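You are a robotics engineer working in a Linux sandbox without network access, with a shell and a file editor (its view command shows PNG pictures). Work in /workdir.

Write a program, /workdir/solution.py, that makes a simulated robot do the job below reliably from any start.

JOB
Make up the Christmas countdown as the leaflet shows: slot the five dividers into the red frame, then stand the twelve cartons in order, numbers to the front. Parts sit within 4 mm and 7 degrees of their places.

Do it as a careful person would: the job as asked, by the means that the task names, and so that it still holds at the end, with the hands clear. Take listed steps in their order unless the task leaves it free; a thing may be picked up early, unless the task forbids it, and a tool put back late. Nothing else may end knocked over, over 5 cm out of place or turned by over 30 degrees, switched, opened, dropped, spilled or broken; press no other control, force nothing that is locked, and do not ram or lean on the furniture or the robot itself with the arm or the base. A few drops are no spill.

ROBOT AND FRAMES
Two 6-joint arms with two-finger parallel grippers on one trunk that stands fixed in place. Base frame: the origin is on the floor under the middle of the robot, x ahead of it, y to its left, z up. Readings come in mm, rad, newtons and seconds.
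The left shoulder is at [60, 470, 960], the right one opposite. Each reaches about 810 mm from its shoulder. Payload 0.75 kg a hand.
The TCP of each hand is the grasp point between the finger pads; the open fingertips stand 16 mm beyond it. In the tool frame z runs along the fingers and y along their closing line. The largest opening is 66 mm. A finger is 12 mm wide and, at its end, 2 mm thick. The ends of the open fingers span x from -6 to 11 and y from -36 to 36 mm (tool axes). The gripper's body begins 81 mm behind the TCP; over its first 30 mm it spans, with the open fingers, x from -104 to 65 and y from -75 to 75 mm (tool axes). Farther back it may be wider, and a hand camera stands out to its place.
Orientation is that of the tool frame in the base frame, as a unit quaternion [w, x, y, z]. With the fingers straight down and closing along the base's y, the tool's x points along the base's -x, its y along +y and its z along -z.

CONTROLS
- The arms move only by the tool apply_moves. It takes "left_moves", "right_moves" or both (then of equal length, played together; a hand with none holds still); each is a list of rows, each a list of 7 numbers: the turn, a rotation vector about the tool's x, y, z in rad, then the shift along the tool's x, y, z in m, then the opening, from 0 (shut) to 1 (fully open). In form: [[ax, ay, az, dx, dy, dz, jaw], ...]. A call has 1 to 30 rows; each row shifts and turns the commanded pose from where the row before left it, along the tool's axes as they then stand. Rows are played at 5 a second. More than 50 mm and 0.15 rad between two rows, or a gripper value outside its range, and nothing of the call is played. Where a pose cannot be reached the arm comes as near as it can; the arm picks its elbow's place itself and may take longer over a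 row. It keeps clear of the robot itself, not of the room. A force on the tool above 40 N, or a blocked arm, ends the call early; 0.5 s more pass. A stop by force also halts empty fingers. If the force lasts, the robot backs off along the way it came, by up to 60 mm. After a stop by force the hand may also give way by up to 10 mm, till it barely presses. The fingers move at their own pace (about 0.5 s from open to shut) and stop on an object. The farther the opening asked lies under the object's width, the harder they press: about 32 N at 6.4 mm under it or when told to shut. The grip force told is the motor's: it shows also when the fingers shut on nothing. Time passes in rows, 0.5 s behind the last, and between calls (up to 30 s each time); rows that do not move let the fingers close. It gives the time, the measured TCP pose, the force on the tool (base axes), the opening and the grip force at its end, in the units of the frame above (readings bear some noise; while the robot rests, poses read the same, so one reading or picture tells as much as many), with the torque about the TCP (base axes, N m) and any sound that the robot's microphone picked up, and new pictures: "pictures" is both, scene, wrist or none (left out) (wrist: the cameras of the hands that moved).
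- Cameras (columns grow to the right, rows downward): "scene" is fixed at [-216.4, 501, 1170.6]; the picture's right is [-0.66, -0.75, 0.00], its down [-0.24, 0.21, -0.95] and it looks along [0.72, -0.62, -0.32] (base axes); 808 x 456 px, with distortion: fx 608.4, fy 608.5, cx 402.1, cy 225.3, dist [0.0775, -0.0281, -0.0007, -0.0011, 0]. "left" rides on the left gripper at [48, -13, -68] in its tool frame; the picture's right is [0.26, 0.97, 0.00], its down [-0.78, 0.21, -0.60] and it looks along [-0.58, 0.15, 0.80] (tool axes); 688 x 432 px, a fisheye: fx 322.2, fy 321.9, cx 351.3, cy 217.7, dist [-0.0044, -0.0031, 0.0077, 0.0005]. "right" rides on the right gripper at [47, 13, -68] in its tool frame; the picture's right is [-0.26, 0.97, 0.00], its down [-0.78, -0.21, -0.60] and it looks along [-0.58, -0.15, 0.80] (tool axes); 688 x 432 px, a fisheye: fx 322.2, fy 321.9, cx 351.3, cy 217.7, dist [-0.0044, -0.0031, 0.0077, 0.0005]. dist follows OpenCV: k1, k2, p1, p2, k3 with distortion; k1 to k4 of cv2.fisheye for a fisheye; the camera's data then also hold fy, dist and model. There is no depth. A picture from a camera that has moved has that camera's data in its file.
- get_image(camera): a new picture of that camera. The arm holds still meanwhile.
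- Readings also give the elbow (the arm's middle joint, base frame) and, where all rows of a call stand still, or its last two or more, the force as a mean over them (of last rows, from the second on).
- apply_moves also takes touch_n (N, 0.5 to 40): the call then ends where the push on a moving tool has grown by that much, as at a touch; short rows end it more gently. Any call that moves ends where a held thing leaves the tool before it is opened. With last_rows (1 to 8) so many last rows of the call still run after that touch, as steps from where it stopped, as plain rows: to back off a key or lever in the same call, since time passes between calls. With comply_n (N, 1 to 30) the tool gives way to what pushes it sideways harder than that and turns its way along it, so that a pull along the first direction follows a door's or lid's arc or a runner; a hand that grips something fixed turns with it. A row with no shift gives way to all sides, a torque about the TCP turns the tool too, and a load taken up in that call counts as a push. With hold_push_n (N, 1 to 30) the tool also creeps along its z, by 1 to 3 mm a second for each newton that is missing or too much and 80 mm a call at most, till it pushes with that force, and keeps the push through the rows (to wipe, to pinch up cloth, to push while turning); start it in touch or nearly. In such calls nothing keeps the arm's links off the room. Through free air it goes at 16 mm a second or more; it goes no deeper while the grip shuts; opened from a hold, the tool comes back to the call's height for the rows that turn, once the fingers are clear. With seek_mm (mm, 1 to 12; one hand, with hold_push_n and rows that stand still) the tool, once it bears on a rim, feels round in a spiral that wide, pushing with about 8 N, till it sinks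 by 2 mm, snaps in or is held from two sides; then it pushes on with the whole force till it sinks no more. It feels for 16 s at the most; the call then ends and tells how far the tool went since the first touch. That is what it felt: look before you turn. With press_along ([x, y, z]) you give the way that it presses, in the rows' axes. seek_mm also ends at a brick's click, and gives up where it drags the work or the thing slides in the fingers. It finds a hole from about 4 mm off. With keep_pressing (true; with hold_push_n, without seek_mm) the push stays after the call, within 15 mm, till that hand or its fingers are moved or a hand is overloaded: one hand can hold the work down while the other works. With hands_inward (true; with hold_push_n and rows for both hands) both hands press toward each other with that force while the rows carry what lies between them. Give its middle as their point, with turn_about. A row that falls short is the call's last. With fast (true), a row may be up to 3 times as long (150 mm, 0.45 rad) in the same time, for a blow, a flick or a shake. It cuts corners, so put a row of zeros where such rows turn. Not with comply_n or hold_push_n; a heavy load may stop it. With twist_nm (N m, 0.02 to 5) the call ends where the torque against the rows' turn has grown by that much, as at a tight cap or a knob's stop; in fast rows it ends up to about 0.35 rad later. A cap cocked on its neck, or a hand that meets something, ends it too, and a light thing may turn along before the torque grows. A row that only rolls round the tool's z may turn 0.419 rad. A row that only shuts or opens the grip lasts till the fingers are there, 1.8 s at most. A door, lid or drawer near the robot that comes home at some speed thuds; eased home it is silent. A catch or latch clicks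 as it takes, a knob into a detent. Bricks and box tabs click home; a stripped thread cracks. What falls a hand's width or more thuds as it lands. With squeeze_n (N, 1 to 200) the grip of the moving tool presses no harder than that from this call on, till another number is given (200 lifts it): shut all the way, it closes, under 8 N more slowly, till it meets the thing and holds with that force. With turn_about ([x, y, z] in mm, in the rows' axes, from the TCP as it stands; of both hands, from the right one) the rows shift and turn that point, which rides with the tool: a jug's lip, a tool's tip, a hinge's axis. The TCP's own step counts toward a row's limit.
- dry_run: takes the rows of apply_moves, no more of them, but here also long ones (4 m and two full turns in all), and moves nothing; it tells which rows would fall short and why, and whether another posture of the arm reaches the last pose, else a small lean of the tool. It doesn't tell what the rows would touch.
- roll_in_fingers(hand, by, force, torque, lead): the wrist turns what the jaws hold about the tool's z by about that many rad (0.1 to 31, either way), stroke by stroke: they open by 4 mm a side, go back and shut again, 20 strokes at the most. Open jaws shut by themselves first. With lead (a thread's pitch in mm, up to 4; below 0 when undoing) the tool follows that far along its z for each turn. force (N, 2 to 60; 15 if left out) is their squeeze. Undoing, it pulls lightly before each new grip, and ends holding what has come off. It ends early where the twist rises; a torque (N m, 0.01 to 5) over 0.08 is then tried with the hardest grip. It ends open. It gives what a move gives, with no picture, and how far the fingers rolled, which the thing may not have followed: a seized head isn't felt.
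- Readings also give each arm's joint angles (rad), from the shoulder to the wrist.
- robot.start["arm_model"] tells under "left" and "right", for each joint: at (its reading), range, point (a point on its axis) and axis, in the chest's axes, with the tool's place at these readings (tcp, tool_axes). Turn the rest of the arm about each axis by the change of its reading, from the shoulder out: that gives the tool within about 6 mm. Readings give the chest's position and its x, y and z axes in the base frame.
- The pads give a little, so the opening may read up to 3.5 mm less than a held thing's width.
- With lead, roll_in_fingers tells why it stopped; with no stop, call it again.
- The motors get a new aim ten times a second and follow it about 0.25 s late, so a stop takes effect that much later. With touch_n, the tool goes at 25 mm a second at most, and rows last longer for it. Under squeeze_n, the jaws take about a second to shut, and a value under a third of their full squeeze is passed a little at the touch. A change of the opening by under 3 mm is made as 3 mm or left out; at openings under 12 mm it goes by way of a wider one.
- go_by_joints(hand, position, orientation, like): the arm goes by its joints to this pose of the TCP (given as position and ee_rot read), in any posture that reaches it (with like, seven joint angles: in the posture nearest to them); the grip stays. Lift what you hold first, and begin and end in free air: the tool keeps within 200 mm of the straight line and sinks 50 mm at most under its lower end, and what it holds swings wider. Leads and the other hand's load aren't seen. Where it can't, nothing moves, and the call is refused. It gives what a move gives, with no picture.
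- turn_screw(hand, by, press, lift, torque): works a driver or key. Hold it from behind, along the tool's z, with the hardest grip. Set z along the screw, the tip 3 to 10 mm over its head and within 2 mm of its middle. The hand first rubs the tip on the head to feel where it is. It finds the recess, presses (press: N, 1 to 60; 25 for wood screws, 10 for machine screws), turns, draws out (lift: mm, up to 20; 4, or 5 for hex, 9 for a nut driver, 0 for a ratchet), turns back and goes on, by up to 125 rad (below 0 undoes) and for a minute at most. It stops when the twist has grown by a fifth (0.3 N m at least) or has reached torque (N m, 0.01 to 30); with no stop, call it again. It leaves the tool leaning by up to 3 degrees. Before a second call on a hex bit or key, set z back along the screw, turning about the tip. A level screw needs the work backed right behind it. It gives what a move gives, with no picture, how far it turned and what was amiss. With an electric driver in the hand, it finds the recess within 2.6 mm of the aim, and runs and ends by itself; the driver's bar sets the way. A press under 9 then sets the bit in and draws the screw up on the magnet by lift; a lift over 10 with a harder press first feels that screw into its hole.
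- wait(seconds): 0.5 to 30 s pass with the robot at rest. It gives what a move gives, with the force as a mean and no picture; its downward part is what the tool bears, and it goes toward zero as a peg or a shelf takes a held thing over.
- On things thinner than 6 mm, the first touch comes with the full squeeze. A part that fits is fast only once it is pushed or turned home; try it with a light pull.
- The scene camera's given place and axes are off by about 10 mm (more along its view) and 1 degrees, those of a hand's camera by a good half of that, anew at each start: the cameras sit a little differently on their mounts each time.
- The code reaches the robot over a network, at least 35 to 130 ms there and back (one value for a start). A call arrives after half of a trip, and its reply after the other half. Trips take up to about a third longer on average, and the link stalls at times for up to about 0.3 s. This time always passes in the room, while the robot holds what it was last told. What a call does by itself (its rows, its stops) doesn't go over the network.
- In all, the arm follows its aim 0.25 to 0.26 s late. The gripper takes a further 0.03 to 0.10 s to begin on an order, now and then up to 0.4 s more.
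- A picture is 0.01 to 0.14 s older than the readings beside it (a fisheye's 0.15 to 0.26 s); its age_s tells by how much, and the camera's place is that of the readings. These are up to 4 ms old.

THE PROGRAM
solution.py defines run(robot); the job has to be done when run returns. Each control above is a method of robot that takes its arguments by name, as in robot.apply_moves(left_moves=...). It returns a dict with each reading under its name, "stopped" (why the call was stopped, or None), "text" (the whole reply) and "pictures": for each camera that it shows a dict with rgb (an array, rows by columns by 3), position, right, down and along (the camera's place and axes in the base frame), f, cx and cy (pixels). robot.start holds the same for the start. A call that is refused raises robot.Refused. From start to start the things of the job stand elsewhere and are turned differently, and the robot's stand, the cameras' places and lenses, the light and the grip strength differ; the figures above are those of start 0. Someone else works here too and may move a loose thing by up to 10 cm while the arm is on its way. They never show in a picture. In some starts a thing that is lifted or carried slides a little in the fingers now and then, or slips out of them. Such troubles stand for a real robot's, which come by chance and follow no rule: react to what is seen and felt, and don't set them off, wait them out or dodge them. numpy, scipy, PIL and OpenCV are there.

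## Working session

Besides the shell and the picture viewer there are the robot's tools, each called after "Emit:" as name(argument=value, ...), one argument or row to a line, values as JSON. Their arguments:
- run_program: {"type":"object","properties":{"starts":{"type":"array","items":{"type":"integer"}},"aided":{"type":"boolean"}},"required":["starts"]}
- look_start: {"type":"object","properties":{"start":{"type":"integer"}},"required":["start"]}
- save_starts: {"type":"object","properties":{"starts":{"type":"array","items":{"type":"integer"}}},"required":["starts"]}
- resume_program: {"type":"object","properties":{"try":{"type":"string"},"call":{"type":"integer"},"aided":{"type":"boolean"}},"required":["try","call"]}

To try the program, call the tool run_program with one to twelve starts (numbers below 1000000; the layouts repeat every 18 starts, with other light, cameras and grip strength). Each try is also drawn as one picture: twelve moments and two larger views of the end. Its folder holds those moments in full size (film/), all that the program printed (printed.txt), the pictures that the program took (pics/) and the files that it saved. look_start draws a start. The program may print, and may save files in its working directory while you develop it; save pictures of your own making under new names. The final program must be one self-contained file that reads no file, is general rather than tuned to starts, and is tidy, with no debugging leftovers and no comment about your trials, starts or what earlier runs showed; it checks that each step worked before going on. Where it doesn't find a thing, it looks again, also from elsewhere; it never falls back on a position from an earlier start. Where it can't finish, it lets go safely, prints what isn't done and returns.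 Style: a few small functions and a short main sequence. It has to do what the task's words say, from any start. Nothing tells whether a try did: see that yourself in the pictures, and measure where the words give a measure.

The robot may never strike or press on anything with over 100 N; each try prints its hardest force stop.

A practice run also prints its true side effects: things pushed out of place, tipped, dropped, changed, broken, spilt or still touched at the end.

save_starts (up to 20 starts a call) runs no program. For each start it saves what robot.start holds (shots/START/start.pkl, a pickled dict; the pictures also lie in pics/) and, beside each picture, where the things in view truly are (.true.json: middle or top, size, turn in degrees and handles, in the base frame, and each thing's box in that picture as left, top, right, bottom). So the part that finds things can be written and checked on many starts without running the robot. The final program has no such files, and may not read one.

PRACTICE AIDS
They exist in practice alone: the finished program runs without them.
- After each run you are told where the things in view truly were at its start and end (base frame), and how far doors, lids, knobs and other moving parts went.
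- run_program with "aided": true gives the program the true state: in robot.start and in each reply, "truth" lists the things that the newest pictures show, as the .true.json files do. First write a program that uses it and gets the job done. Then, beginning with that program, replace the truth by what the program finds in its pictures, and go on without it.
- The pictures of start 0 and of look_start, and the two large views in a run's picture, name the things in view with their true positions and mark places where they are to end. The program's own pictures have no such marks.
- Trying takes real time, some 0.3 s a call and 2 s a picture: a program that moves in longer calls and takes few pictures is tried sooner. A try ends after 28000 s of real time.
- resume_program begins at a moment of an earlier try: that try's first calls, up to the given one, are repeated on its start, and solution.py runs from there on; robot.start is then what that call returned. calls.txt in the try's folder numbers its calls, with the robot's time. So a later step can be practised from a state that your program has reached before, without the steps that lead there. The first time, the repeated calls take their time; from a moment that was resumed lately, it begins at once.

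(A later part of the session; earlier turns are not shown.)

```bash
cd /workdir; ls; ls dev | head -120; wc -l dev/main.py; sed -n 1,420p dev/main.py
```

```text
dev
pics
runs
shots
solution.py
start0
a.png
b.png
ba.py
ba2.py
ba3.py
ba_T.pkl
bafit.py
build.py
cam.py
crop.py
e1.py
e10.py
e11.py
e12.py
e13.py
e14.py
e2.py
e3.py
e4.py
e5.py
e6.py
e7.py
e8.py
e9.py
ed.py
eig_18_14.pkl
eig_18_15.pkl
eig_18_2.pkl
eig_18_4.pkl
err9.pkl
fing.pkl
fing.py
fits.pkl
held_17_0.pkl
held_17_2.pkl
held_17_9.pkl
left.png
m0.png
m1.png
m2.png
main.py
main_v1.py
main_v2.py
main_v3.py
main_v4.py
main_v5.py
mont.py
part.sh
replay.py
right.png
sees.pkl
shape.pkl
shim.py
show.py
sim.py
stats.py
sum.sh
sv
sv_q.pkl
sv_truth.pkl
t1.py
t10.py
t11.py
t12.py
t13.py
t14.py
t15.py
t16.py
t17.py
t18.py
t19.py
t2.py
t20.py
t21.py
t22.py
t23.py
t24.py
t25.py
t26.py
t27.py
t3.py
t30.py
t31.py
t32.py
t33.py
t34.py
t35.py
t36.py
t4.py
t40.py
t41.py
t42.py
t43.py
t44.py
t45.py
t5.py
t50.py
t51.py
t52.out
t52.py
t53.py
t54.py
t55.py
t56.py
t57.py
t58.py
t59.py
t6.py
t60.py
t61.py
t62.py
t63.py
t64.py
t65.py
t66.py
t67.py
t68.py
t69.py
t7.py
t8.py
1231 dev/main.py
"""Make up the Christmas countdown: five dividers into the red frame, then twelve cartons in order.

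Poses are 4x4 matrices in millimetres. The kit's axes have their origin on the mat under the middle
of the frame, x away from the robot and z up. Everything is found by fitting edge models to the
pictures of the hand cameras; the frame is the landmark by which the arms are calibrated.
"""
import collections
import contextlib
import functools
import itertools

import cv2
import numpy as np
from numpy.linalg import inv, norm, solve
from scipy.linalg import block_diag
from scipy.ndimage import gaussian_filter1d
from scipy.optimize import linear_sum_assignment
from scipy.spatial import ConvexHull, cKDTree
from scipy.spatial.transform import Rotation

RANDOM = np.random.default_rng(0)


# ---------------------------------------------------------------- poses

def pose(turn=(0, 0, 0), shift=(0, 0, 0)):
    matrix = np.eye(4)
    matrix[:3, :3] = cv2.Rodrigues(np.array(turn, float))[0]
    matrix[:3, 3] = shift
    return matrix


def step(change):
    """The pose made by a rotation vector and a shift."""
    return pose(change[:3], change[3:])


def gap(start, end):
    """The rotation vector and shift from one pose to another, in the first one's axes."""
    between = inv(start) @ end
    return np.r_[cv2.Rodrigues(between[:3, :3])[0].ravel(), between[:3, 3]]


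def carry(place, points):
    return np.asarray(points) @ place[:3, :3].T + place[:3, 3]


def standing(x, y, z=0, yaw=0):
    return pose((0, 0, np.radians(yaw)), (x, y, z))


def raised(place, height):
    return pose(shift=(0, 0, height)) @ place


def spread(tilt, yaw, across, up):
    """A pose's covariance, from its standard deviations in degrees and millimetres."""
    return np.diag(np.r_[np.radians([tilt, tilt, yaw]), across, across, up] ** 2)


def about(point, doubt):
    """A pose's covariance whose turns are about a point, as one about the origin."""
    lever = np.eye(6)
    lever[3:, :3] = np.cross(np.eye(3), point)
    return lever @ doubt @ lever.T


def slopes(function, at):
    """The derivative of a vector function."""
    here = function(at)
    return np.transpose([(function(at + change) - here) / 1e-4 for change in 1e-4 * np.eye(len(at))])


DOWN = pose((0, np.pi, 0))


# ---------------------------------------------------------------- shapes

class Shape:
    """Points along a body's edges and the convex lumps that it fills. A solid is two matching loops."""

    def __init__(self, solids, lines=(), spacing=2.5, red=False):
        self.solids, self.lumps, self.red = solids, [np.vstack(solid) for solid in solids], red
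        self.planes = [np.unique(ConvexHull(lump).equations.round(5), axis=0) for lump in self.lumps]
        lines = list(lines)
        for first, second in solids:
            lines += [*ring(first), *ring(second), *zip(first, second)]
        points, ways = [], []
        for start, end in np.array(lines, float):
            count = max(1, int(norm(end - start) / spacing))
            points += [start + (end - start) * (k + .5) / count for k in range(count)]
            ways += [(end - start) / norm(end - start)] * count
        self.points, self.ways = np.array(points), np.array(ways)

    def joined(self, other, place):
        return Shape(self.solids + [[carry(place, loop) for loop in solid] for solid in other.solids], red=self.red)

    def blocks(self, place, margin):
        """The planes that bound the lumps when the body is at this place."""
        return [(planes - (0, 0, 0, margin)) @ inv(place) for planes in self.planes]


def ring(loop):
    return zip(loop, np.roll(loop, 1, axis=0))


def loop_at(x, outline):
    return np.array([(x, y, z) for y, z in outline], float)


def plate(outline, half=1.55):
    return loop_at(-half, outline), loop_at(half, outline)


def box(x, y, z):
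    return [loop_at(side, [(y[0], z[0]), (y[0], z[1]), (y[1], z[1]), (y[1], z[0])]) for side in x]


def crosswise(solid):
    return [loop[:, [1, 0, 2]] for loop in solid]


def notches(places, rim, root, flare=1.6):
    side = np.array([(1.9 + flare, rim), (1.9, rim + 2.7 * np.sign(root - rim)), (1.9, root)])
    return [corner + (place, 0) for place in places for corner in [*side * (-1, 1), *side[::-1]]]


def frame_shape():
    def walls(half, away, places):
        def outline(end, floor):
            return [(-end, floor), (-end, 29), *notches(places, 29, 16), (end, 29), (end, floor)]
        return [(loop_at(side * away, outline(half, 0)), loop_at(side * (away - 3.1), outline(half - 3.1, 3)))
                for side in (-1, 1)]
    corners = np.array([(-1, -1, 1), (-1, 1, 1), (1, 1, 1), (1, -1, 1)])
    floor = corners * (64.6, 85.6, 0), corners * (61.5, 82.5, 3)
    return Shape([*walls(85.6, 64.6, (-42, 0, 42)), *map(crosswise, walls(64.6, 85.6, (-21, 21))), floor], red=True)


def divider_shape(half, upper, lower):
    end = np.array([(half, 26), (half, 13.2), (half - 8.2, 13.2), (half - 8.2, 2), (half - 10.2, 0)])
    bottom = notches(lower, 0, 13.2, flare=.5)[::-1]
    return Shape([plate([*notches(upper, 26, 12.5), *end, *bottom, *end[::-1] * (-1, 1)])])


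def on_roof(side, down, along):
    """Points on one face of a carton's roof, by their distance from the ridge and from the middle."""
    return np.c_[side * (1.5 + .7625 * down), along, 46 - .647 * down]


def carton_shape():
    body = plate([(1.5, 46), (18, 32), (18, 0), (-18, 0), (-18, 32), (-1.5, 46)], 18)
    turns = np.linspace(0, 2 * np.pi, 24, endpoint=False)
    discs = [line for side in (-1, 1) for line in ring(on_roof(side, 11 + 10.7 * np.cos(turns), 10.7 * np.sin(turns)))]
    return Shape([crosswise(body), box((-1.5, 1.5), (-18, 18), (46, 58))], discs)


@functools.cache
def hand_shape(width):
    """The fingers at an opening, the gripper's body and the two camera housings, in the tool's axes."""
    tip = np.array([(-.6, 0, 16), (9.3, 0, 16), (9.3, 2, 16), (-.6, 2, 16)])
    root = np.array([(-26, 7, -53), (21.5, 5.5, -40), (20.8, 27.3, -42), (-20, 27, -42)])
    finger = [(tip, root), box((-26, 28.5), (6, 28), (-90, -44))]
    fingers = [[(loop + (0, width / 2, 0)) * (1, side, 1) for loop in solid] for solid in finger for side in (-1, 1)]
    body = [box((-36, 36), (-78, 78), (-110, -72)), box((46, 68), (-28, 28), (-100, -74)),
            box((-116, -60), (-32, 32), (-138, -86))]
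    return Shape(fingers + body, spacing=5)


def finger_edges(width):
    """The sharp edges of the fingers, by which a camera learns where it sits."""
    lines = np.array([[(-.6, 0, 16), (-19.5, 5.2, -35.8)], [(-.6, 0, 16), (9.3, 0, 16)],
                      [(9.2, 2.1, 16), (17.9, 21, -27.5)]]) + (0, width / 2, 0)
    return Shape([], [*lines, *lines * (1, -1, 1)], spacing=1.5)


FRAME, CARTON = frame_shape(), carton_shape()
LONG, SHORT = divider_shape(90, (-42, 0, 42), ()), divider_shape(69, (), (-21, 21))
FRAME_HULL = Shape([box((-64.6, 64.6), (-85.6, 85.6), (0, 29))])
STAND = Shape([box((-9.6, -2), (-18, 18), (0, 8.4)), box((2, 9.6), (-18, 18), (0, 8.4))])
FINGERTIP = np.array([4.3, 0, 16])
RIM, FLOOR, FRAME_AREA = 29, 3, 23000


# ---------------------------------------------------------------- fitting shapes to a picture

# The share of a shape's edges that a picture bears out, its pose, and that pose's covariance.
Fit = collections.namedtuple("Fit", "quality place doubt")


class View:
    """A fisheye picture of an arm, with its camera's pose in the kit's axes and its fingers' opening."""

    def __init__(self, picture, arm):
        self.image = cv2.GaussianBlur(picture["rgb"].astype(np.float32), (0, 0), .6)
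        self.focal = np.array([picture["f"], picture["fy"]])
        self.centre = np.array([picture["cx"], picture["cy"]])
        self.lens = np.r_[picture["dist"][::-1], 1]
        self.arm, self.camera, self.width = arm, arm.camera(), arm.width
        self.shows_frame = self.misses_frame = False
        self.grain = 6 * np.median(((self.image[::5, 152:-150] - self.image[::5, 150:-152]) ** 2).sum(2)) + 10

    def pixels(self, points):
        radius = np.hypot(points[..., :1], points[..., 1:2]) + 1e-9
        angle = np.minimum(np.arctan2(radius, points[..., 2:]), 1.5)
        return points[..., :2] * (angle * np.polyval(self.lens, angle ** 2) / radius) * self.focal + self.centre

    def rays(self, pixels):
        """Directions through pixels, without the lens's slight distortion."""
        flat = (pixels - self.centre) / self.focal
        angle = norm(flat, axis=-1, keepdims=True)
        return np.concatenate([flat * np.sinc(angle / np.pi), np.cos(angle)], axis=-1)

    def inside(self, pixels):
        size = np.array(self.image.shape[1::-1])
        return ((pixels > 3) & (pixels < size - 4)).all(-1) & (norm(pixels - size / 2, axis=-1) < 335)

    def colours(self, pixels, blend=cv2.INTER_CUBIC):
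        return cv2.remap(self.image, pixels.astype(np.float32), None, blend, borderMode=cv2.BORDER_REPLICATE)

    @property
    def fingers(self):
        return hand_shape(round(self.width)).blocks(self.arm.fingers, .8)[:4]

    def clear(self, blocks):
        """A coarse mask of the pixels that look past these blocks."""
        rows, columns = self.image.shape[:2]
        pixels = np.stack(np.meshgrid(np.arange(0, columns, 4), np.arange(0, rows, 4)), -1)
        blocked = hidden(2000 * self.rays(pixels).reshape(-1, 3), blocks).reshape(pixels.shape[:2])
        return cv2.erode((self.inside(pixels) & ~blocked).astype(np.float32), np.ones((3, 3)))


def hidden(points, blocks):
    """Which points, in a camera's axes, lie behind one of the convex blocks."""
    behind = np.zeros(len(points), bool)
    for planes in blocks:
        rate = planes[:, :3] @ points.T + 1e-9
        crossing = -planes[:, 3:] / rate
        behind |= np.where(rate < 0, crossing, 0).max(0) < np.where(rate < 0, 1, crossing).min(0)
    return behind


def visible_edges(view, shape, place, blocks):
    """Pixels and normals of a shape's visible edges, and how a change of its pose moves them."""
    points = carry(place, shape.points)
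    pixels = view.pixels(points)
    slope = np.stack([100 * (view.pixels(points + .01 * axis) - pixels) for axis in place[:3, :3].T], -1)
    along = np.einsum("nij,nj->ni", slope, shape.ways)
    length = norm(along, axis=1)
    keep = np.flatnonzero(view.inside(pixels) & (length * norm(points, axis=1) > .35 * view.focal[0]))
    keep = keep[~hidden(points[keep], blocks + shape.blocks(place, -.25))]
    normals = along[keep, ::-1] * (1, -1) / length[keep, None]
    pull = np.einsum("ni,nij->nj", normals, slope[keep])
    return pixels[keep], normals, np.c_[np.cross(shape.points[keep], pull), pull]


def contrast(view, pixels, normals, offsets):
    """The relative change of colour across each edge point, at offsets along its normal."""
    offsets = np.r_[2 * offsets[0] - offsets[1], offsets, 2 * offsets[-1] - offsets[-2]]
    spots = pixels[:, None] + offsets[:, None] * normals[:, None]
    along = normals[:, None, ::-1] * (1, -1)
    colour = sum(view.colours(spots + k * along) for k in (-1, 0, 1)) / 3
    change = norm(colour[:, 2:] - colour[:, :-2], axis=2) / (offsets[2] - offsets[0])
    return change / (colour[:, 1:-1].mean(2) + 25)


def search(score, doubt, rounds, tries):
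    """The best of random tries that close in on the highest score(tries, round)."""
    best = np.zeros(len(doubt))
    for number in range(rounds):
        batch = RANDOM.multivariate_normal(best, doubt, tries)
        top = batch[np.argsort(-score(batch, number))[:30]]
        best, doubt = top[:5].mean(0), 1.3 * np.cov(top.T)
    return best


def scatter(effect, doubt):
    """By how many pixels a pose's doubt moves the edges."""
    return np.sqrt(((effect @ doubt) * effect).sum() / (len(effect) + 1))


def narrowed(effect, doubt, pixels):
    """A pose's doubt once its edges are known to lie within so many pixels."""
    return inv(inv(doubt) + 6 * effect.T @ effect / ((len(effect) + 1) * pixels ** 2))


def rough_fit(view, shape, place, doubt, blocks):
    """Move a shape, within its doubt, to where its edges lie on the most contrast."""
    for _ in range(3):
        pixels, normals, effect = visible_edges(view, shape, place, blocks)
        reach = int(min(40, 2.5 * scatter(effect, doubt)))
        if reach < 3 or len(pixels) < 20:
            break
        some = RANDOM.permutation(len(pixels))[:350]
        strength = contrast(view, pixels[some], normals[some], np.arange(-reach - 3., reach + 4))
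        strength = strength ** 2 / (strength ** 2 + .06 ** 2)
        strength -= gaussian_filter1d(strength, 6)
        strength[:, [0, -1]] = 0
        blurs, rows = np.geomspace(max(1, reach / 9), .7, 5), np.arange(len(some))

        def score(batch, number):
            columns = np.rint(batch @ effect[some].T + reach + 3).astype(int).clip(0, 2 * reach + 6)
            return gaussian_filter1d(strength, blurs[number])[rows, columns].mean(1)

        place, doubt = place @ step(search(score, doubt, 5, 60 * reach + 200)), narrowed(effect, doubt, reach / 8)
    return place


def red_patch(view, blocks):
    """Rays through the clear part of a view, and which of them meet its largest red patch, dividers included."""
    hue, saturation, _ = cv2.split(cv2.cvtColor(view.image[::4, ::4], cv2.COLOR_RGB2HSV))
    clear = view.clear(blocks) > 0
    red = (abs((hue + 190) % 360 - 180) < 22) & (saturation > .45) & clear
    red = cv2.morphologyEx(red.astype(np.uint8), cv2.MORPH_CLOSE, np.ones((7, 7)))
    _, labels, stats, _ = cv2.connectedComponentsWithStats(red)
    largest = labels == np.r_[0, stats[1:, cv2.CC_STAT_AREA]].argmax()
    return view.rays(4 * np.argwhere(clear)[::3, ::-1]), (largest * red > 0)[clear][::3]


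def colour_fit(view, place, doubt, blocks):
    """Move the frame, within its doubt, till its outline covers the red patch."""
    rays, patch = red_patch(view, blocks)

    def score(batch, _):
        return np.array([(hidden(2000 * rays, FRAME_HULL.blocks(place @ step(change), 0)) == patch).mean()
                         - 1e-4 * change @ solve(doubt, change) for change in batch])

    return place @ step(search(score, doubt, 9, 250))


def nearest_edges(view, pixels, normals, reach):
    """How far along its normal each point finds an edge, and how clear that edge is."""
    offsets = np.arange(-reach - .5, reach + .6, .5)
    strength = contrast(view, pixels, normals, offsets)
    before, middle, after = strength[:, :-2], strength[:, 1:-1], strength[:, 2:]
    merit = (middle > before) * (middle >= after) * np.sqrt(middle) * np.exp(-1.4 * (offsets[1:-1] / reach) ** 2)
    best = np.arange(len(pixels)), merit.argmax(1)
    between = .25 * (before - after)[best] / np.minimum((before - 2 * middle + after)[best], -1e-9)
    found = merit[best] > 0
    return np.where(found, offsets[best[1] + 1] + between, reach), found * np.minimum(middle[best] / .1, 1)


def crowded(pixels, normals):
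    """Which edge points have a parallel edge too close by to be told apart."""
    pairs = cKDTree(pixels).query_pairs(6, output_type="ndarray")
    first, second = pairs.T
    apart = abs(((pixels[first] - pixels[second]) * normals[first]).sum(1))
    parallel = abs((normals[first] * normals[second]).sum(1)) > .9
    return np.isin(np.arange(len(pixels)), pairs[parallel & (apart > .5) & (apart < 3)])


def agreement(view, pixels, normals):
    """From 0 to 1, how plainly the picture has an edge of the right direction at each point."""
    across, along = (((view.colours((pixels + way)[None]) - view.colours((pixels - way)[None]))[0] ** 2).sum(1)
                     for way in (normals, normals[:, ::-1] * (1, -1)))
    return ((across - 2 * along) / (across + along + view.grain)).clip(0)


def fine_fit(view, shape, place, guess, doubt, blocks):
    """Settle a roughly placed shape on the nearest edges."""
    for reach in (3, 2, 1.5):
        pixels, normals, effect = visible_edges(view, shape, place, blocks)
        if len(pixels) < 20:
            return Fit(0, guess, doubt)
        offsets, clarity = nearest_edges(view, pixels, normals, reach)
        plain = np.where(crowded(pixels, normals), .15, 1)
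        trust = clarity * plain * min(1, 300 / len(pixels))
        change, moved = np.zeros(6), gap(guess, place)
        for _ in range(5):
            weighted = effect.T * trust / (1 + (3 * (offsets - effect @ change) / reach) ** 2)
            left = inv(weighted @ effect + inv(doubt))
            change = left @ (weighted @ offsets - solve(doubt, moved))
        place = place @ step(change)
    met = agreement(view, pixels + normals * offsets[:, None], normals) * (abs(offsets - effect @ change) < .8)
    ways = effect[:, 3:] / norm(effect[:, 3:], axis=1, keepdims=True)
    weighted = ways.T * plain
    expected, shown, unit = weighted @ ways, weighted * met @ ways, np.eye(3)
    weakest = np.linalg.eigvals(solve(expected + 6 * unit, shown + 3 * unit)).real.min()
    quality = min(np.trace(solve(expected + unit, shown)) / 3, 2 * weakest)
    DEV["drawn"] = DEV.get("drawn", {}); DEV["drawn"][quality] = ((pixels + normals * (effect @ change)[:, None]).astype(np.float32), met.astype(np.float16)), met @ plain / (plain.sum() + 5)  #dev
    return Fit(quality, place, left)


def is_vague(doubt):
    return np.trace(doubt[3:, 3:]) > 100


def best_of(fits):
    return max(fits, key=lambda found: found.quality)


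def fit(view, shape, guess, doubt, blocks):
    """Fit a shape's pose in the camera's axes: the best of up to three tries."""
    fits, effect = [], visible_edges(view, shape, guess, blocks)[2]
    for _ in range(3):
        place, left = guess, doubt
        if shape.red and is_vague(doubt):
            place, left = colour_fit(view, guess, doubt, blocks), narrowed(effect, doubt, 5)
        fits.append(fine_fit(view, shape, rough_fit(view, shape, place, left, blocks), guess, doubt, blocks))
        if fits[-1].quality > .6 or scatter(effect, doubt) < 1.2:
            break
    record(view, fits)  #dev
    return best_of(fits)


# ---------------------------------------------------------------- finding things

CELL = 2
GROUND = np.stack(np.meshgrid(np.arange(-300, 180, CELL), np.arange(-470, 470, CELL), 0, indexing="ij"),
                  -1)[:, :, 0].astype(np.float32)


def level_edges(views, height):
    """Where the views agree on a level edge at this height: complex numbers of twice its direction."""
    total, weights = 0, .02
    for view in views:
        points = carry(inv(view.camera).astype(np.float32), GROUND + np.float32([0, 0, height]))
        pixels = view.pixels(points).astype(np.float32)
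        weight = cv2.remap(view.clear(view.fingers), pixels / 4, None, cv2.INTER_NEAREST) * (200 / norm(points, axis=2)) ** 4
        colour = np.log(view.colours(pixels, cv2.INTER_LINEAR) + 25)
        way = cv2.Sobel(colour, -1, 1, 0) - 1j * cv2.Sobel(colour, -1, 0, 1)
```

```bash
cd /workdir; sed -n 420,850p dev/main.py
```

```text
        way = cv2.Sobel(colour, -1, 1, 0) - 1j * cv2.Sobel(colour, -1, 0, 1)
        total = total + weight * (way ** 2).sum(2) / ((abs(way) ** 2).sum(2) + .3)
        weights = weights + weight
    edges = (total / weights).astype(np.complex64)
    return cv2.GaussianBlur(edges.real, (0, 0), .7) + 1j * cv2.GaussianBlur(edges.imag, (0, 0), .7)


def likely_places(edges_at, shape, frame):
    """The poses beside the frame with the most support for a shape's level edges and the least beyond its ends."""
    level = np.flatnonzero(abs(shape.ways[:, 2]) < .01)
    level, half = level[::len(level) // 60], shape.points[:, 1].max()
    yaws = np.arange(-90, 90, 2 if shape is not CARTON else 10)
    best, best_yaw = np.full(GROUND.shape[:2], -1.), np.zeros(GROUND.shape[:2])
    for yaw in yaws:
        turn, support = standing(0, 0, 0, yaw), 0
        for (x, y, z), way in zip(carry(turn, shape.points[level]), carry(turn, shape.ways[level])):
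            agreement = (edges_at(round(z)) * complex(way[0], -way[1]) ** 2).real
            support = support + np.roll(agreement, (-round(x / CELL), -round(y / CELL)), (0, 1))
        length = np.rint(2 * half * turn[:2, 1] / CELL).astype(int)
        support -= (np.roll(support, length, (0, 1)) + np.roll(support, -length, (0, 1))) / 4
        best_yaw[support > best] = yaw
        best = np.maximum(best, support)
    best[(abs(carry(inv(frame), GROUND)[..., :2]) < (75, 96)).all(2)] = -1
    while True:
        top = np.unravel_index(best.argmax(), best.shape)
        place = standing(*GROUND[top], best_yaw[top])
        yield place
        best[(abs(carry(inv(place), GROUND)[..., :2]) < (24, 6 + half)).all(2)] = -1


def paint(view, place, blocks):
    """The colour of a carton's roof as a logarithm of its share of the white disc's, or None."""
    side = np.sign(inv(place)[0, 3] + 1e-9)
    turns = np.linspace(0, 2 * np.pi, 20, endpoint=False)
    disc = on_roof(side, 11 + 8.7 * np.cos(turns), 8.7 * np.sin(turns))
    roof = on_roof(side, np.repeat([4, 8, 12, 16, 19], 2), np.tile([-14.5, 14.5], 5))
    samples = []
    for points in carry(place, disc), carry(place, roof):
        pixels = view.pixels(points)
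        seen = view.inside(pixels) & ~hidden(points, blocks)
        if seen.mean() < .4:
            return None
        samples.append(view.colours(pixels[None, seen])[0].clip(1))
    return np.log(np.median(samples[1], axis=0) / np.percentile(samples[0], 70, axis=0))


# The leaflet's cartons 1 to 12 and the colours of their roofs, as paint() gives them.
PAINTS = {"red": (-.3, -1.51, -1.33), "cream": (-.09, -.14, -.32), "green": (-1.28, -.65, -1.1),
          "pink": (-.13, -.55, -.37), "teal": (-1.53, -.58, -.55), "gold": (-.31, -.5, -1.21),
          "white": (-.06, -.06, -.05), "blue": (-1.48, -1.01, -.46), "orange": (-.14, -.72, -1.65),
          "purple": (-.84, -1.23, -.59), "brown": (-.54, -.92, -1.35), "grey": (-.55, -.52, -.43)}


# ---------------------------------------------------------------- the arms

LINKS = [(2, (0, 0, 0)), (1, (0, 0, 0)), (1, (59.5, 0, 300)), (2, (0, 0, 300)), (1, (0, 0, 0)), (2, (0, 0, 0))]
UPPER_ARM, ELBOW_SET, FOREARM, HAND = np.hypot(59.5, 300), np.arctan2(59.5, 300), 300, 200
REACH, SHOULDER_END = 599, 1.19
JOINT_RANGE = np.array([(-2.5, -1.2, .3, -1.8, .3, -2.95), (2.5, 1.4, 2.9, 1.8, 2.15, 2.95)])
MOUNTS = {"left": pose((-.5438, -.4181, 1.2638), (47.5, -12.9, -68.4)),
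          "right": pose((-.4478, -.5825, 1.7594), (47.8, 12.7, -67.1))}
FRICTION = np.array([1.5, 13, 7.3, 3.5, 3, 3.5]) / 1000
# An arm's errors: the base's pose, the joints' offsets and gains, the camera's mount and a local rest.
ERROR_SPREAD = np.r_[.01, .01, .1, 30, 30, 30, [.03] * 5, .05, .003, .02, .02, .02, .02, .003,
                     [.015] * 3, [6] * 3, [.002] * 3, [.6] * 3]
# Further doubts of an arm and of the frame: none, after a knock, and after the frame was moved.
JOLT = np.diag(ERROR_SPREAD ** 2 * np.repeat([.003, 8], [24, 6]))
SURPRISES = [0, block_diag(JOLT, spread(0, .5, 2, 0)), block_diag(JOLT, spread(0, 15, 40, 0))]


def forward(joints):
    """The tool's pose in the shoulder's axes."""
    place = np.eye(4)
    for angle, (axis, offset) in zip(joints, LINKS):
        place = place @ pose(np.eye(3)[axis] * angle, offset)
    return place @ pose(shift=(0, 0, HAND))


def backward(tool):
    """The joint angles, elbow up, that bring the tool as near as they can to a pose."""
    wrist = carry(tool, (0, 0, -HAND))
    bend = np.arccos(min(1, (wrist @ wrist - UPPER_ARM ** 2 - FOREARM ** 2) / (2 * UPPER_ARM * FOREARM)))
    waist = np.arctan2(wrist[1], wrist[0])
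    slant = np.arctan2(norm(wrist[:2]), wrist[2]) - np.arctan2(FOREARM * np.sin(bend), UPPER_ARM + FOREARM * np.cos(bend))
    rest = (pose((0, 0, waist)) @ pose((0, slant + bend, 0))).T @ tool
    return np.array([waist, slant - ELBOW_SET, bend + ELBOW_SET, np.arctan2(rest[1, 2], rest[0, 2]),
                     np.arccos(rest[2, 2]), np.arctan2(rest[2, 1], -rest[2, 0])])


def stretch(first, last, pace):
    """Joint angles that lead on to the last, starting and ending gently, at most so many millimetres apart."""
    for count in itertools.count(2):
        stops = first + np.outer(.5 - .5 * np.cos(np.linspace(0, np.pi, count)), last - first)
        rows = np.array([gap(*pair) for pair in itertools.pairwise(map(forward, stops))])
        if norm(rows[:, :3], axis=1).max() < .14 and norm(rows[:, 3:], axis=1).max() < pace:
            return list(stops[1:])


class Interrupted(Exception):
    """Something is not as it was believed to be."""


class Arm:
    """One arm: what its readings mean in the kit's axes, and moves that make up for its joints' friction."""

    def __init__(self, robot, side):
        self.robot, self.side, self.sign = robot, side, 1 if side == "left" else -1
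        self.shoulder = pose(shift=np.add(robot.start["chest position"], (60, 470 * self.sign, 0)))
        self.forget(self.shoulder)
        self.ways, self.bias, self.opening = np.zeros(6), np.zeros(6), 66
        self.home = self.seen_at = backward(pose(shift=(240, 0, 70)) @ DOWN)
        self.read(robot.start)
        self.command = self.aim = self.joints
        self.find_fingers([View(robot.start["pictures"][side], self)])

    def forget(self, base):
        """Drop what was learnt about the arm, and start from a rough pose of its shoulder."""
        self.base, self.errors, self.doubt = base, np.zeros(len(ERROR_SPREAD)), np.diag(ERROR_SPREAD ** 2)

    def placement(self):
        """The pose of the robot's base frame in the kit's axes, as this arm has learnt it."""
        return step(self.errors[:6]) @ self.base @ inv(self.shoulder)

    def order(self, control, **arguments):
        try:
            self.read(control(**arguments))
        except self.robot.Refused as refusal:
            raise Interrupted(refusal) from refusal
        return self.reply

    def restart(self, joints):
        """Go to these joints by an absolute order, so that the rows to come start from a known command."""
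        tool = self.shoulder @ forward(joints)
        self.order(self.robot.go_by_joints, hand=self.side, position=tool[:3, 3].tolist(),
                   orientation=np.roll(Rotation.from_matrix(tool[:3, :3]).as_quat(), 1).tolist(),
                   like=self.reply[self.side + "_joint angles"])
        self.command = self.aim = joints

    def read(self, reply):
        turn = Rotation.from_quat(np.roll(reply[self.side + "_ee_rot"], -1)).as_rotvec()
        self.joints = backward(inv(self.shoulder) @ pose(turn, reply[self.side + "_position"]))
        self.width, self.load, self.reply = reply[self.side + "_width"], reply[self.side + "_wrist_force"][2], reply

    def camera(self, joints=None, errors=None):
        """The hand camera's true pose at these joint readings."""
        joints = self.joints if joints is None else joints
        base, offsets, gains, mount, rest = (self.errors if errors is None else errors).reshape(5, 6)
        true = joints + offsets + gains * (joints - (0, .5, 1.4, 0, 1, 0))
        return step(base) @ self.base @ forward(true) @ MOUNTS[self.side] @ step(mount + rest)

    def tool(self, joints=None):
        return self.camera(joints) @ self.fingers

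    def reach(self, tool, pivot=None):
        """Joints for a true tool pose, tilted about the pivot as far as the arm's length demands."""
        pivot = tool[:3, 3] if pivot is None else pivot
        base, error = step(self.errors[:6]) @ self.base, np.eye(4)
        for _ in range(4):
            wrist = carry(tool @ inv(error), (0, 0, -HAND))
            out = wrist - base[:3, 3]
            under = max(0, np.arccos(out @ base[:3, 2] / norm(out)) - SHOULDER_END - ELBOW_SET)
            excess = norm(out) - min(REACH, (UPPER_ARM + FOREARM) * np.cos(under))
            if excess > 0:
                axis = np.cross(out / norm(out), wrist - pivot) * (1, 1, 0)
                tool = pose(axis / norm(axis) * min(.3, excess / norm(axis)), pivot) @ pose(shift=-pivot) @ tool
            joints = backward(inv(base) @ tool @ inv(error))
            error = inv(base @ forward(joints)) @ self.tool(joints)
        return joints

    def calibrate(self, view, frame, blocks, lost=False):
        """Correct the arm's errors and the frame's pose by a view, doubting them more where the frame is missed."""
        keep = np.r_[np.ones(24), np.full(6, np.exp(-norm(self.joints - self.seen_at) / .25))]
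        self.errors, self.seen_at = self.errors * keep, self.joints
        self.doubt = self.doubt * np.outer(keep, keep) + np.diag((1 - keep ** 2) * ERROR_SPREAD ** 2)

        def frame_from(start):
            return lambda state: gap(start, inv(self.camera(errors=state[:-6])) @ frame.place @ step(state[-6:]))

        guess, state = inv(self.camera()) @ frame.place, np.r_[self.errors, np.zeros(6)]
        effect = slopes(frame_from(guess), state)
        best, edges = Fit(0, guess, None), len(visible_edges(view, frame.shape, guess, blocks)[0])
        for surprise in SURPRISES[:3 if lost and edges > 400 else 2]:
            trial = block_diag(self.doubt, frame.doubt) + surprise
            doubt = effect @ trial @ effect.T
            seen = fit(view, frame.shape, guess, doubt, blocks)
            note("frame", self.side, 1 if np.isscalar(surprise) else 9 if surprise[-2, -2] < 99 else 8, round(seen.quality, 2), np.degrees(gap(inv(guess), inv(seen.place))[:3]), gap(inv(guess), inv(seen.place))[3:], "sd", np.sqrt(np.diag(doubt))[3:], np.sqrt(np.diag(seen.doubt))[3:], "at", gap(np.eye(4), frame.place)[2:5] * (57.3, 1, 1))  #dev
            if seen.quality > max(best.quality + .1, .42 if is_vague(doubt) or np.any(surprise) else .24):
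                best, before = seen, trial
            if best.quality > .42:
                break
        if best.quality:
            doubt = effect @ before @ effect.T
            gain = before @ effect.T @ inv(doubt)
            for _ in range(3):
                state = state - gain @ frame_from(best.place)(state)
            after = before - gain @ (doubt - best.doubt) @ gain.T
            self.errors, self.doubt = state[:-6], after[:-6, :-6]
            frame.place, frame.doubt = frame.place @ step(state[-6:]), after[-6:, -6:]
        view.camera, view.shows_frame = self.camera(), best.quality > 0
        view.misses_frame = not view.shows_frame and edges > 200

    def find_fingers(self, views):
        """Learn the tool's pose in the camera's axes: that view's answer which suits all views best."""
        def settle(view):
            seen, qualities = fit(view, finger_edges(view.width), inv(MOUNTS[self.side]), spread(.4, .4, 5, 6), []), []
            for other in views:
                seen = fit(other, finger_edges(other.width), seen.place, seen.doubt + spread(.03, .03, .15, .15), [])
                qualities.append(seen.quality)
            return seen._replace(quality=np.mean(qualities))

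        quality, self.fingers, _ = best_of(map(settle, views))
        note("fingers", self.side, len(views), round(quality, 2), np.degrees(gap(inv(MOUNTS[self.side]), self.fingers)[:3]), gap(inv(MOUNTS[self.side]), self.fingers)[3:])  #dev
        return quality

    def led(self, joints):
        """The command that brings the joints to these angles against friction and gravity."""
        sag = np.array([0, .019 + .026 * (norm(forward(joints)[:2, 3]) / 500 - 1), .003, 0, .005, 0])
        return joints + self.ways * FRICTION - sag

    def play(self, commands, **options):
        """Play a list of joint commands as rows."""
        rows = [(gap(*pair) / (1, 1, 1, 1000, 1000, 1000)).tolist() + [self.opening / 66]
                for pair in itertools.pairwise(map(forward, [self.command, *commands]))]
        reply = self.order(self.robot.apply_moves, **{self.side + "_moves": rows}, **options)
        self.command = commands[-1]
        if reply["stopped"] or "out of reach" in reply["text"]:
            note("STOPPED", reply["stopped"], [line for line in reply["text"].splitlines() if ":" not in line[:22]])  #dev
            self.command = self.joints
            raise Interrupted(reply["stopped"] or "a pose was out of reach")
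        return reply

    def move(self, path, pace=45):
        """Go through the joint stops of a path, at most so many millimetres a row."""
        start, commands = self.joints, [self.command]
        for end in path:
            moving = abs(end - start) > 5e-4
            self.ways = np.where(moving, np.sign(end - start), self.ways)
            first, last = (np.where(moving, self.led(joints), commands[-1]) for joints in (start, end))
            start, commands = end, commands + stretch(commands[-1], first, 45) + stretch(first, last, pace)
        commands = commands[1:] + commands[-1:]
        for first in range(0, len(commands), 30):
            self.play(commands[first:first + 30])
        self.aim, self.bias = path[-1], np.zeros(6)

    def miss(self, pivot, joints=None):
        """By how much the last move missed its aim at a point: x, y and z, and the yaw in degrees."""
        error = self.tool(joints) @ inv(self.tool(self.aim))
        return np.r_[carry(error, pivot) - pivot, np.degrees(error[1, 0])]

    def ease(self, tool, pivot):
        """A short step on down to a tool pose. All joints but the sticky elbow make up for the last miss."""
        miss, effect = self.miss(pivot), slopes(functools.partial(self.miss, pivot), self.joints) * (1, 1, 0, 1, 1, 1)
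        miss[2] -= np.clip(miss[2], -2, 1)
        miss *= abs(miss) > (.4, .4, 0, .4)
        self.bias -= .7 * effect.T @ solve(effect @ effect.T + np.diag([1e3, 1e3, 1e3, 100]), miss)
        self.aim = self.reach(tool, pivot)
        commands = stretch(self.command, self.led(self.aim) + self.bias, 4)
        self.play(commands + commands[-1:])
        note("   ease", pivot[2].round(1), self.miss(pivot).round(1), "bias", (1000 * self.bias).round(), "fz", self.load, "elbow %.2f" % self.joints[2], level=2)  #dev
        return self.miss(pivot)

    def grip(self, opening):
        self.opening = opening
        self.play([self.command] * 3)

    def picture(self):
        return View(self.play([self.command], pictures="wrist")["pictures"][self.side], self)


# ---------------------------------------------------------------- the table and what stands on it

class Thing:
    """A body and its believed pose. A part also has its slot, which is a pose in the frame's axes."""

    def __init__(self, name, shape, place=None, slot=None, colour=None):
        self.name, self.shape, self.place, self.slot, self.colour = name, shape, place, slot, colour
        self.seated, self.released, self.misses, self.doubt = False, False, 0, np.zeros((6, 6))


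class Relief:
    """A height map of what the hand must keep clear of."""
    CORNER = np.array([-500, -800])

    def __init__(self, things):
        self.heights = np.zeros((420, 800), np.float32)
        lumps = [carry(thing.place, lump) for thing in things for lump in thing.shape.lumps]
        for lump in sorted(lumps, key=lambda corners: corners[:, 2].max()):
            outline = cv2.convexHull(np.rint((lump[:, :2] - self.CORNER) / CELL * 16).astype(np.int32)[:, ::-1])
            cv2.fillConvexPoly(self.heights, outline, lump[:, 2].max(), shift=4)
        for drop in (0, 4, 4, 4):
            self.heights = np.maximum(self.heights, cv2.dilate(self.heights, np.ones((3, 3))) - drop)

    def clearance(self, points):
        cells = np.rint((points[:, :2] - self.CORNER) / CELL).astype(int).clip(0, np.subtract(self.heights.shape, 1))
        return (points[:, 2] - self.heights[cells[:, 0], cells[:, 1]]).min()


def view_pose(aim, distance, yaw=0, lean=0):
    """A tool pose whose camera has a point of the table in clear view under the fingers."""
    return standing(*aim, yaw) @ pose((0, np.radians(-lean), 0)) @ DOWN @ pose(shift=(-15 + distance / 8, 0, -distance))


def pinch(shape, lean, along, depth=None):
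    """The tool's pose, in a thing's axes, on its upper edge; the hand leans along that edge."""
    depth = 9 - 5 * abs(np.sin(lean)) if depth is None else depth
    tip = standing(0, along, shape.points[:, 2].max() - depth, -90)
    return tip @ pose((0, -lean, 0)) @ DOWN @ pose(shift=-FINGERTIP)


PINCHES = {shape: [(np.radians(lean), along) for lean in (-30, -15, 0, 15, 25, 35, 42, 48, 54) for along in places]
           for shape, places in [(CARTON, (-9, 0, 9)), (LONG, (-21, 21)), (SHORT, (-8, 0, 8, 40))]}
WALL_PINCHES = [(np.radians(25), along) for along in (-21, 21)]
FRONT_WALL = standing(-63, 0)
# The heights of a part's foot at which it meets the frame's rim or a notch.
GATES = {CARTON: (RIM,), LONG: (RIM, 15.8), SHORT: (RIM, 15.8)}
# How far a divider and a carton may stray from where they are put: if they sit well, and if they catch.
PLAY = [(np.diag([.007, .026, .005, .6, .7, .7]) ** 2, np.diag([.07, .026, .009, .6, 1, 7]) ** 2),
        (spread(1.5, 2, 1, 1), spread(8, 5, 4, 10))]
# A way to hold a thing: its cost, the arm, the turn of the hand about the thing, and the pinch.
Hold = collections.namedtuple("Hold", "cost arm turn pinch")


# Views for the left arm: the point aimed at, the distance, the yaw and the lean.
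FRAME_VIEWS = [((0, 0), 230, 0, 0), ((0, 0), 160, 0, 25), ((0, 0), 170, -90, 35), ((0, 20), 150, -90, 15),
               ((0, 0), 170, -45, 25), ((0, 20), 150, 90, -40), ((0, 0), 170, 45, -10)]
SLANTED_VIEWS = [((0, 0), 170, -45, 25), ((0, 0), 240, -35, 10), ((0, 0), 190, 45, -10)]
MAT_VIEWS = [((-150, 50), 190, 0, 10), ((-150, 220), 190, 0, 0), ((0, 300), 210, 0, 0), ((30, 170), 210, 0, 10),
             ((10, 170), 200, -80, 15), ((10, 290), 200, -80, 5), ((-130, 160), 200, -80, 5), ((0, 0), 190, -45, 15)]


class Bench:
    """The two arms and what is known of the things in front of them."""

    def __init__(self, robot):
        self.arms = [Arm(robot, "left"), Arm(robot, "right")]
        self.frame = Thing("frame", FRAME, np.eye(4))
        self.fixed, self.busy, self.anchor = [self.frame], self.arms[0], np.eye(4)
        self.held = self.pinched = self.in_hand = self.errand = None
        self.troubled, self.surveys = False, 0
        self.parts = [Thing(f"long divider {k + 1}", LONG, slot=standing(21 - 42 * k, 0, FLOOR)) for k in range(2)]
        self.parts += [Thing(f"short divider {k + 1}", SHORT, slot=standing(0, 42 - 42 * k, FLOOR, 90)) for k in range(3)]
        self.parts += [Thing(f"carton {k + 1} ({name})", CARTON, None, standing(42 - k // 4 * 42, 63 - k % 4 * 42, FLOOR), colour)
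                       for k, (name, colour) in enumerate(PAINTS.items())]

    def others(self, *left_out):
        """The things whose places are known. Seated parts go with the frame, dividers as a piece of it."""
        for part in self.parts:
            if part.seated:
                part.place = self.frame.place @ part.slot
        parts = [part for part in self.parts if part.shape is CARTON or not part.seated]
        return [thing for thing in self.fixed + parts if thing.place is not None and thing not in left_out]

    def blocks(self, view, *left_out):
        """All that can hide something in a view."""
        return view.fingers + [block for thing in self.others(*left_out)
                               for block in thing.shape.blocks(inv(view.camera) @ thing.place, .3)]

    def outline(self, arm, joints, opening):
        """Points on the hand and on what it holds."""
        points = carry(arm.tool(joints), hand_shape(opening).points)
        if self.held:
            return np.vstack([points, carry(arm.camera(joints) @ self.in_hand, self.held.shape.points)])
        return points

    def route(self, arm, joints):
        """Stops that lead up, over everything and down to the joints. The other arm makes way first."""
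        if self.busy is not arm:
            self.busy.move(self.route(self.busy, self.busy.home))
        self.busy, relief = arm, Relief(self.others(self.held))
        for height in range(110, 300, 20):
            ends = [end if arm.tool(end)[2, 3] > height else arm.reach(raised(arm.tool(end), height - arm.tool(end)[2, 3]))
                    for end in (arm.joints, joints)]
            if min(relief.clearance(self.outline(arm, between, 66)) for between in np.linspace(*ends, 25)) > 12:
                break
        return [stop for last, stop in itertools.pairwise([arm.joints, *ends, joints]) if stop is not last]

    def look(self, arm, path=(), searching=False):
        """Follow a path, take a picture, and correct by it the arm, the frame and the held thing's pose."""
        if path:
            arm.move(path)
        view = arm.picture()
        if self.held:
            self.see_held(view, arm)
        arm.calibrate(view, self.frame, self.blocks(view, self.frame), lost=self.troubled)
        if self.held:
            self.held.place = view.camera @ self.in_hand
        keep(view)  #dev
        if view.misses_frame and not (searching or self.troubled):
            raise Interrupted("the frame is not where it was")
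        return view

    def see_held(self, view, arm):
        """Find how the held thing sits: nearly as it was pinched, unless it plainly slid or swivelled."""
        shape, blocks = self.held.shape, self.blocks(view, self.held)
        tip = carry(inv(self.pinched) @ arm.fingers, FINGERTIP)
        firm, slid = (fit(view, shape, self.pinched, about(tip, np.diag(doubt) ** 2), blocks)
                      for doubt in ([.01, .015, .015, .4, 2, .7], [.1, .03, .03, .5, 4, 4]))
        if max(firm.quality, slid.quality) < .3:
            slid = fit(view, shape, self.pinched, about(tip, np.diag([.3, .03, .03, .5, 8, 8]) ** 2), blocks)
        shift = norm(carry(slid.place, shape.points) - carry(firm.place, shape.points), axis=1).max()
        def show(f): g = gap(self.pinched, f.place); return "%.2f %s" % (f.quality, np.r_[np.degrees(g[:3]), g[3:] + np.cross(g[:3], tip)].round(1))  #dev
        note("in hand", show(firm), show(slid), "shift %.1f" % shift)  #dev
        if slid.quality > max(.25, firm.quality + .04) and shift > (1 if shape is CARTON else 5):
            self.in_hand = self.pinched = slid.place
            note("SLID")  #dev
        elif firm.quality > .2:
            self.in_hand = firm.place
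        self.held.place = view.camera @ self.in_hand

    def see(self, view, thing, doubt, guess=None):
        """Fit a thing near its believed pose, in the kit's axes."""
        guess = inv(view.camera) @ (thing.place if guess is None else guess)
        seen = fit(view, thing.shape, guess, doubt, self.blocks(view, thing))
        note("see", thing.name, round(seen.quality, 2), np.degrees(gap(guess, seen.place)[:3]), gap(guess, seen.place)[3:], level=3 if thing.name == "trial" else 1)  #dev
        return seen._replace(place=view.camera @ seen.place)

    def find_frame(self):
        """Look over the table for the frame, and make its rough pose the origin."""
        for self.busy in self.arms:
            self.busy.restart(self.busy.home)
        for y, distance, arm in itertools.product((0, 150, -150), (260, 320), self.arms):
            self.busy, aim = arm, (480, y, arm.shoulder[2, 3] - 200)
            arm.forget(arm.shoulder)
            arm.move([arm.reach(view_pose(aim, distance), np.array(aim))])
            view = arm.picture()
            keep(view)  #dev
            rays, patch = red_patch(view, view.fingers)
            if patch.sum() > 130:
                away = view.focal[0] * np.sqrt(FRAME_AREA / (48 * patch.sum()))
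                arm.forget(raised(pose(shift=-carry(view.camera, away * rays[patch].mean(0))), RIM / 2) @ arm.shoulder)
                arm.calibrate(view, self.frame, view.fingers)
```

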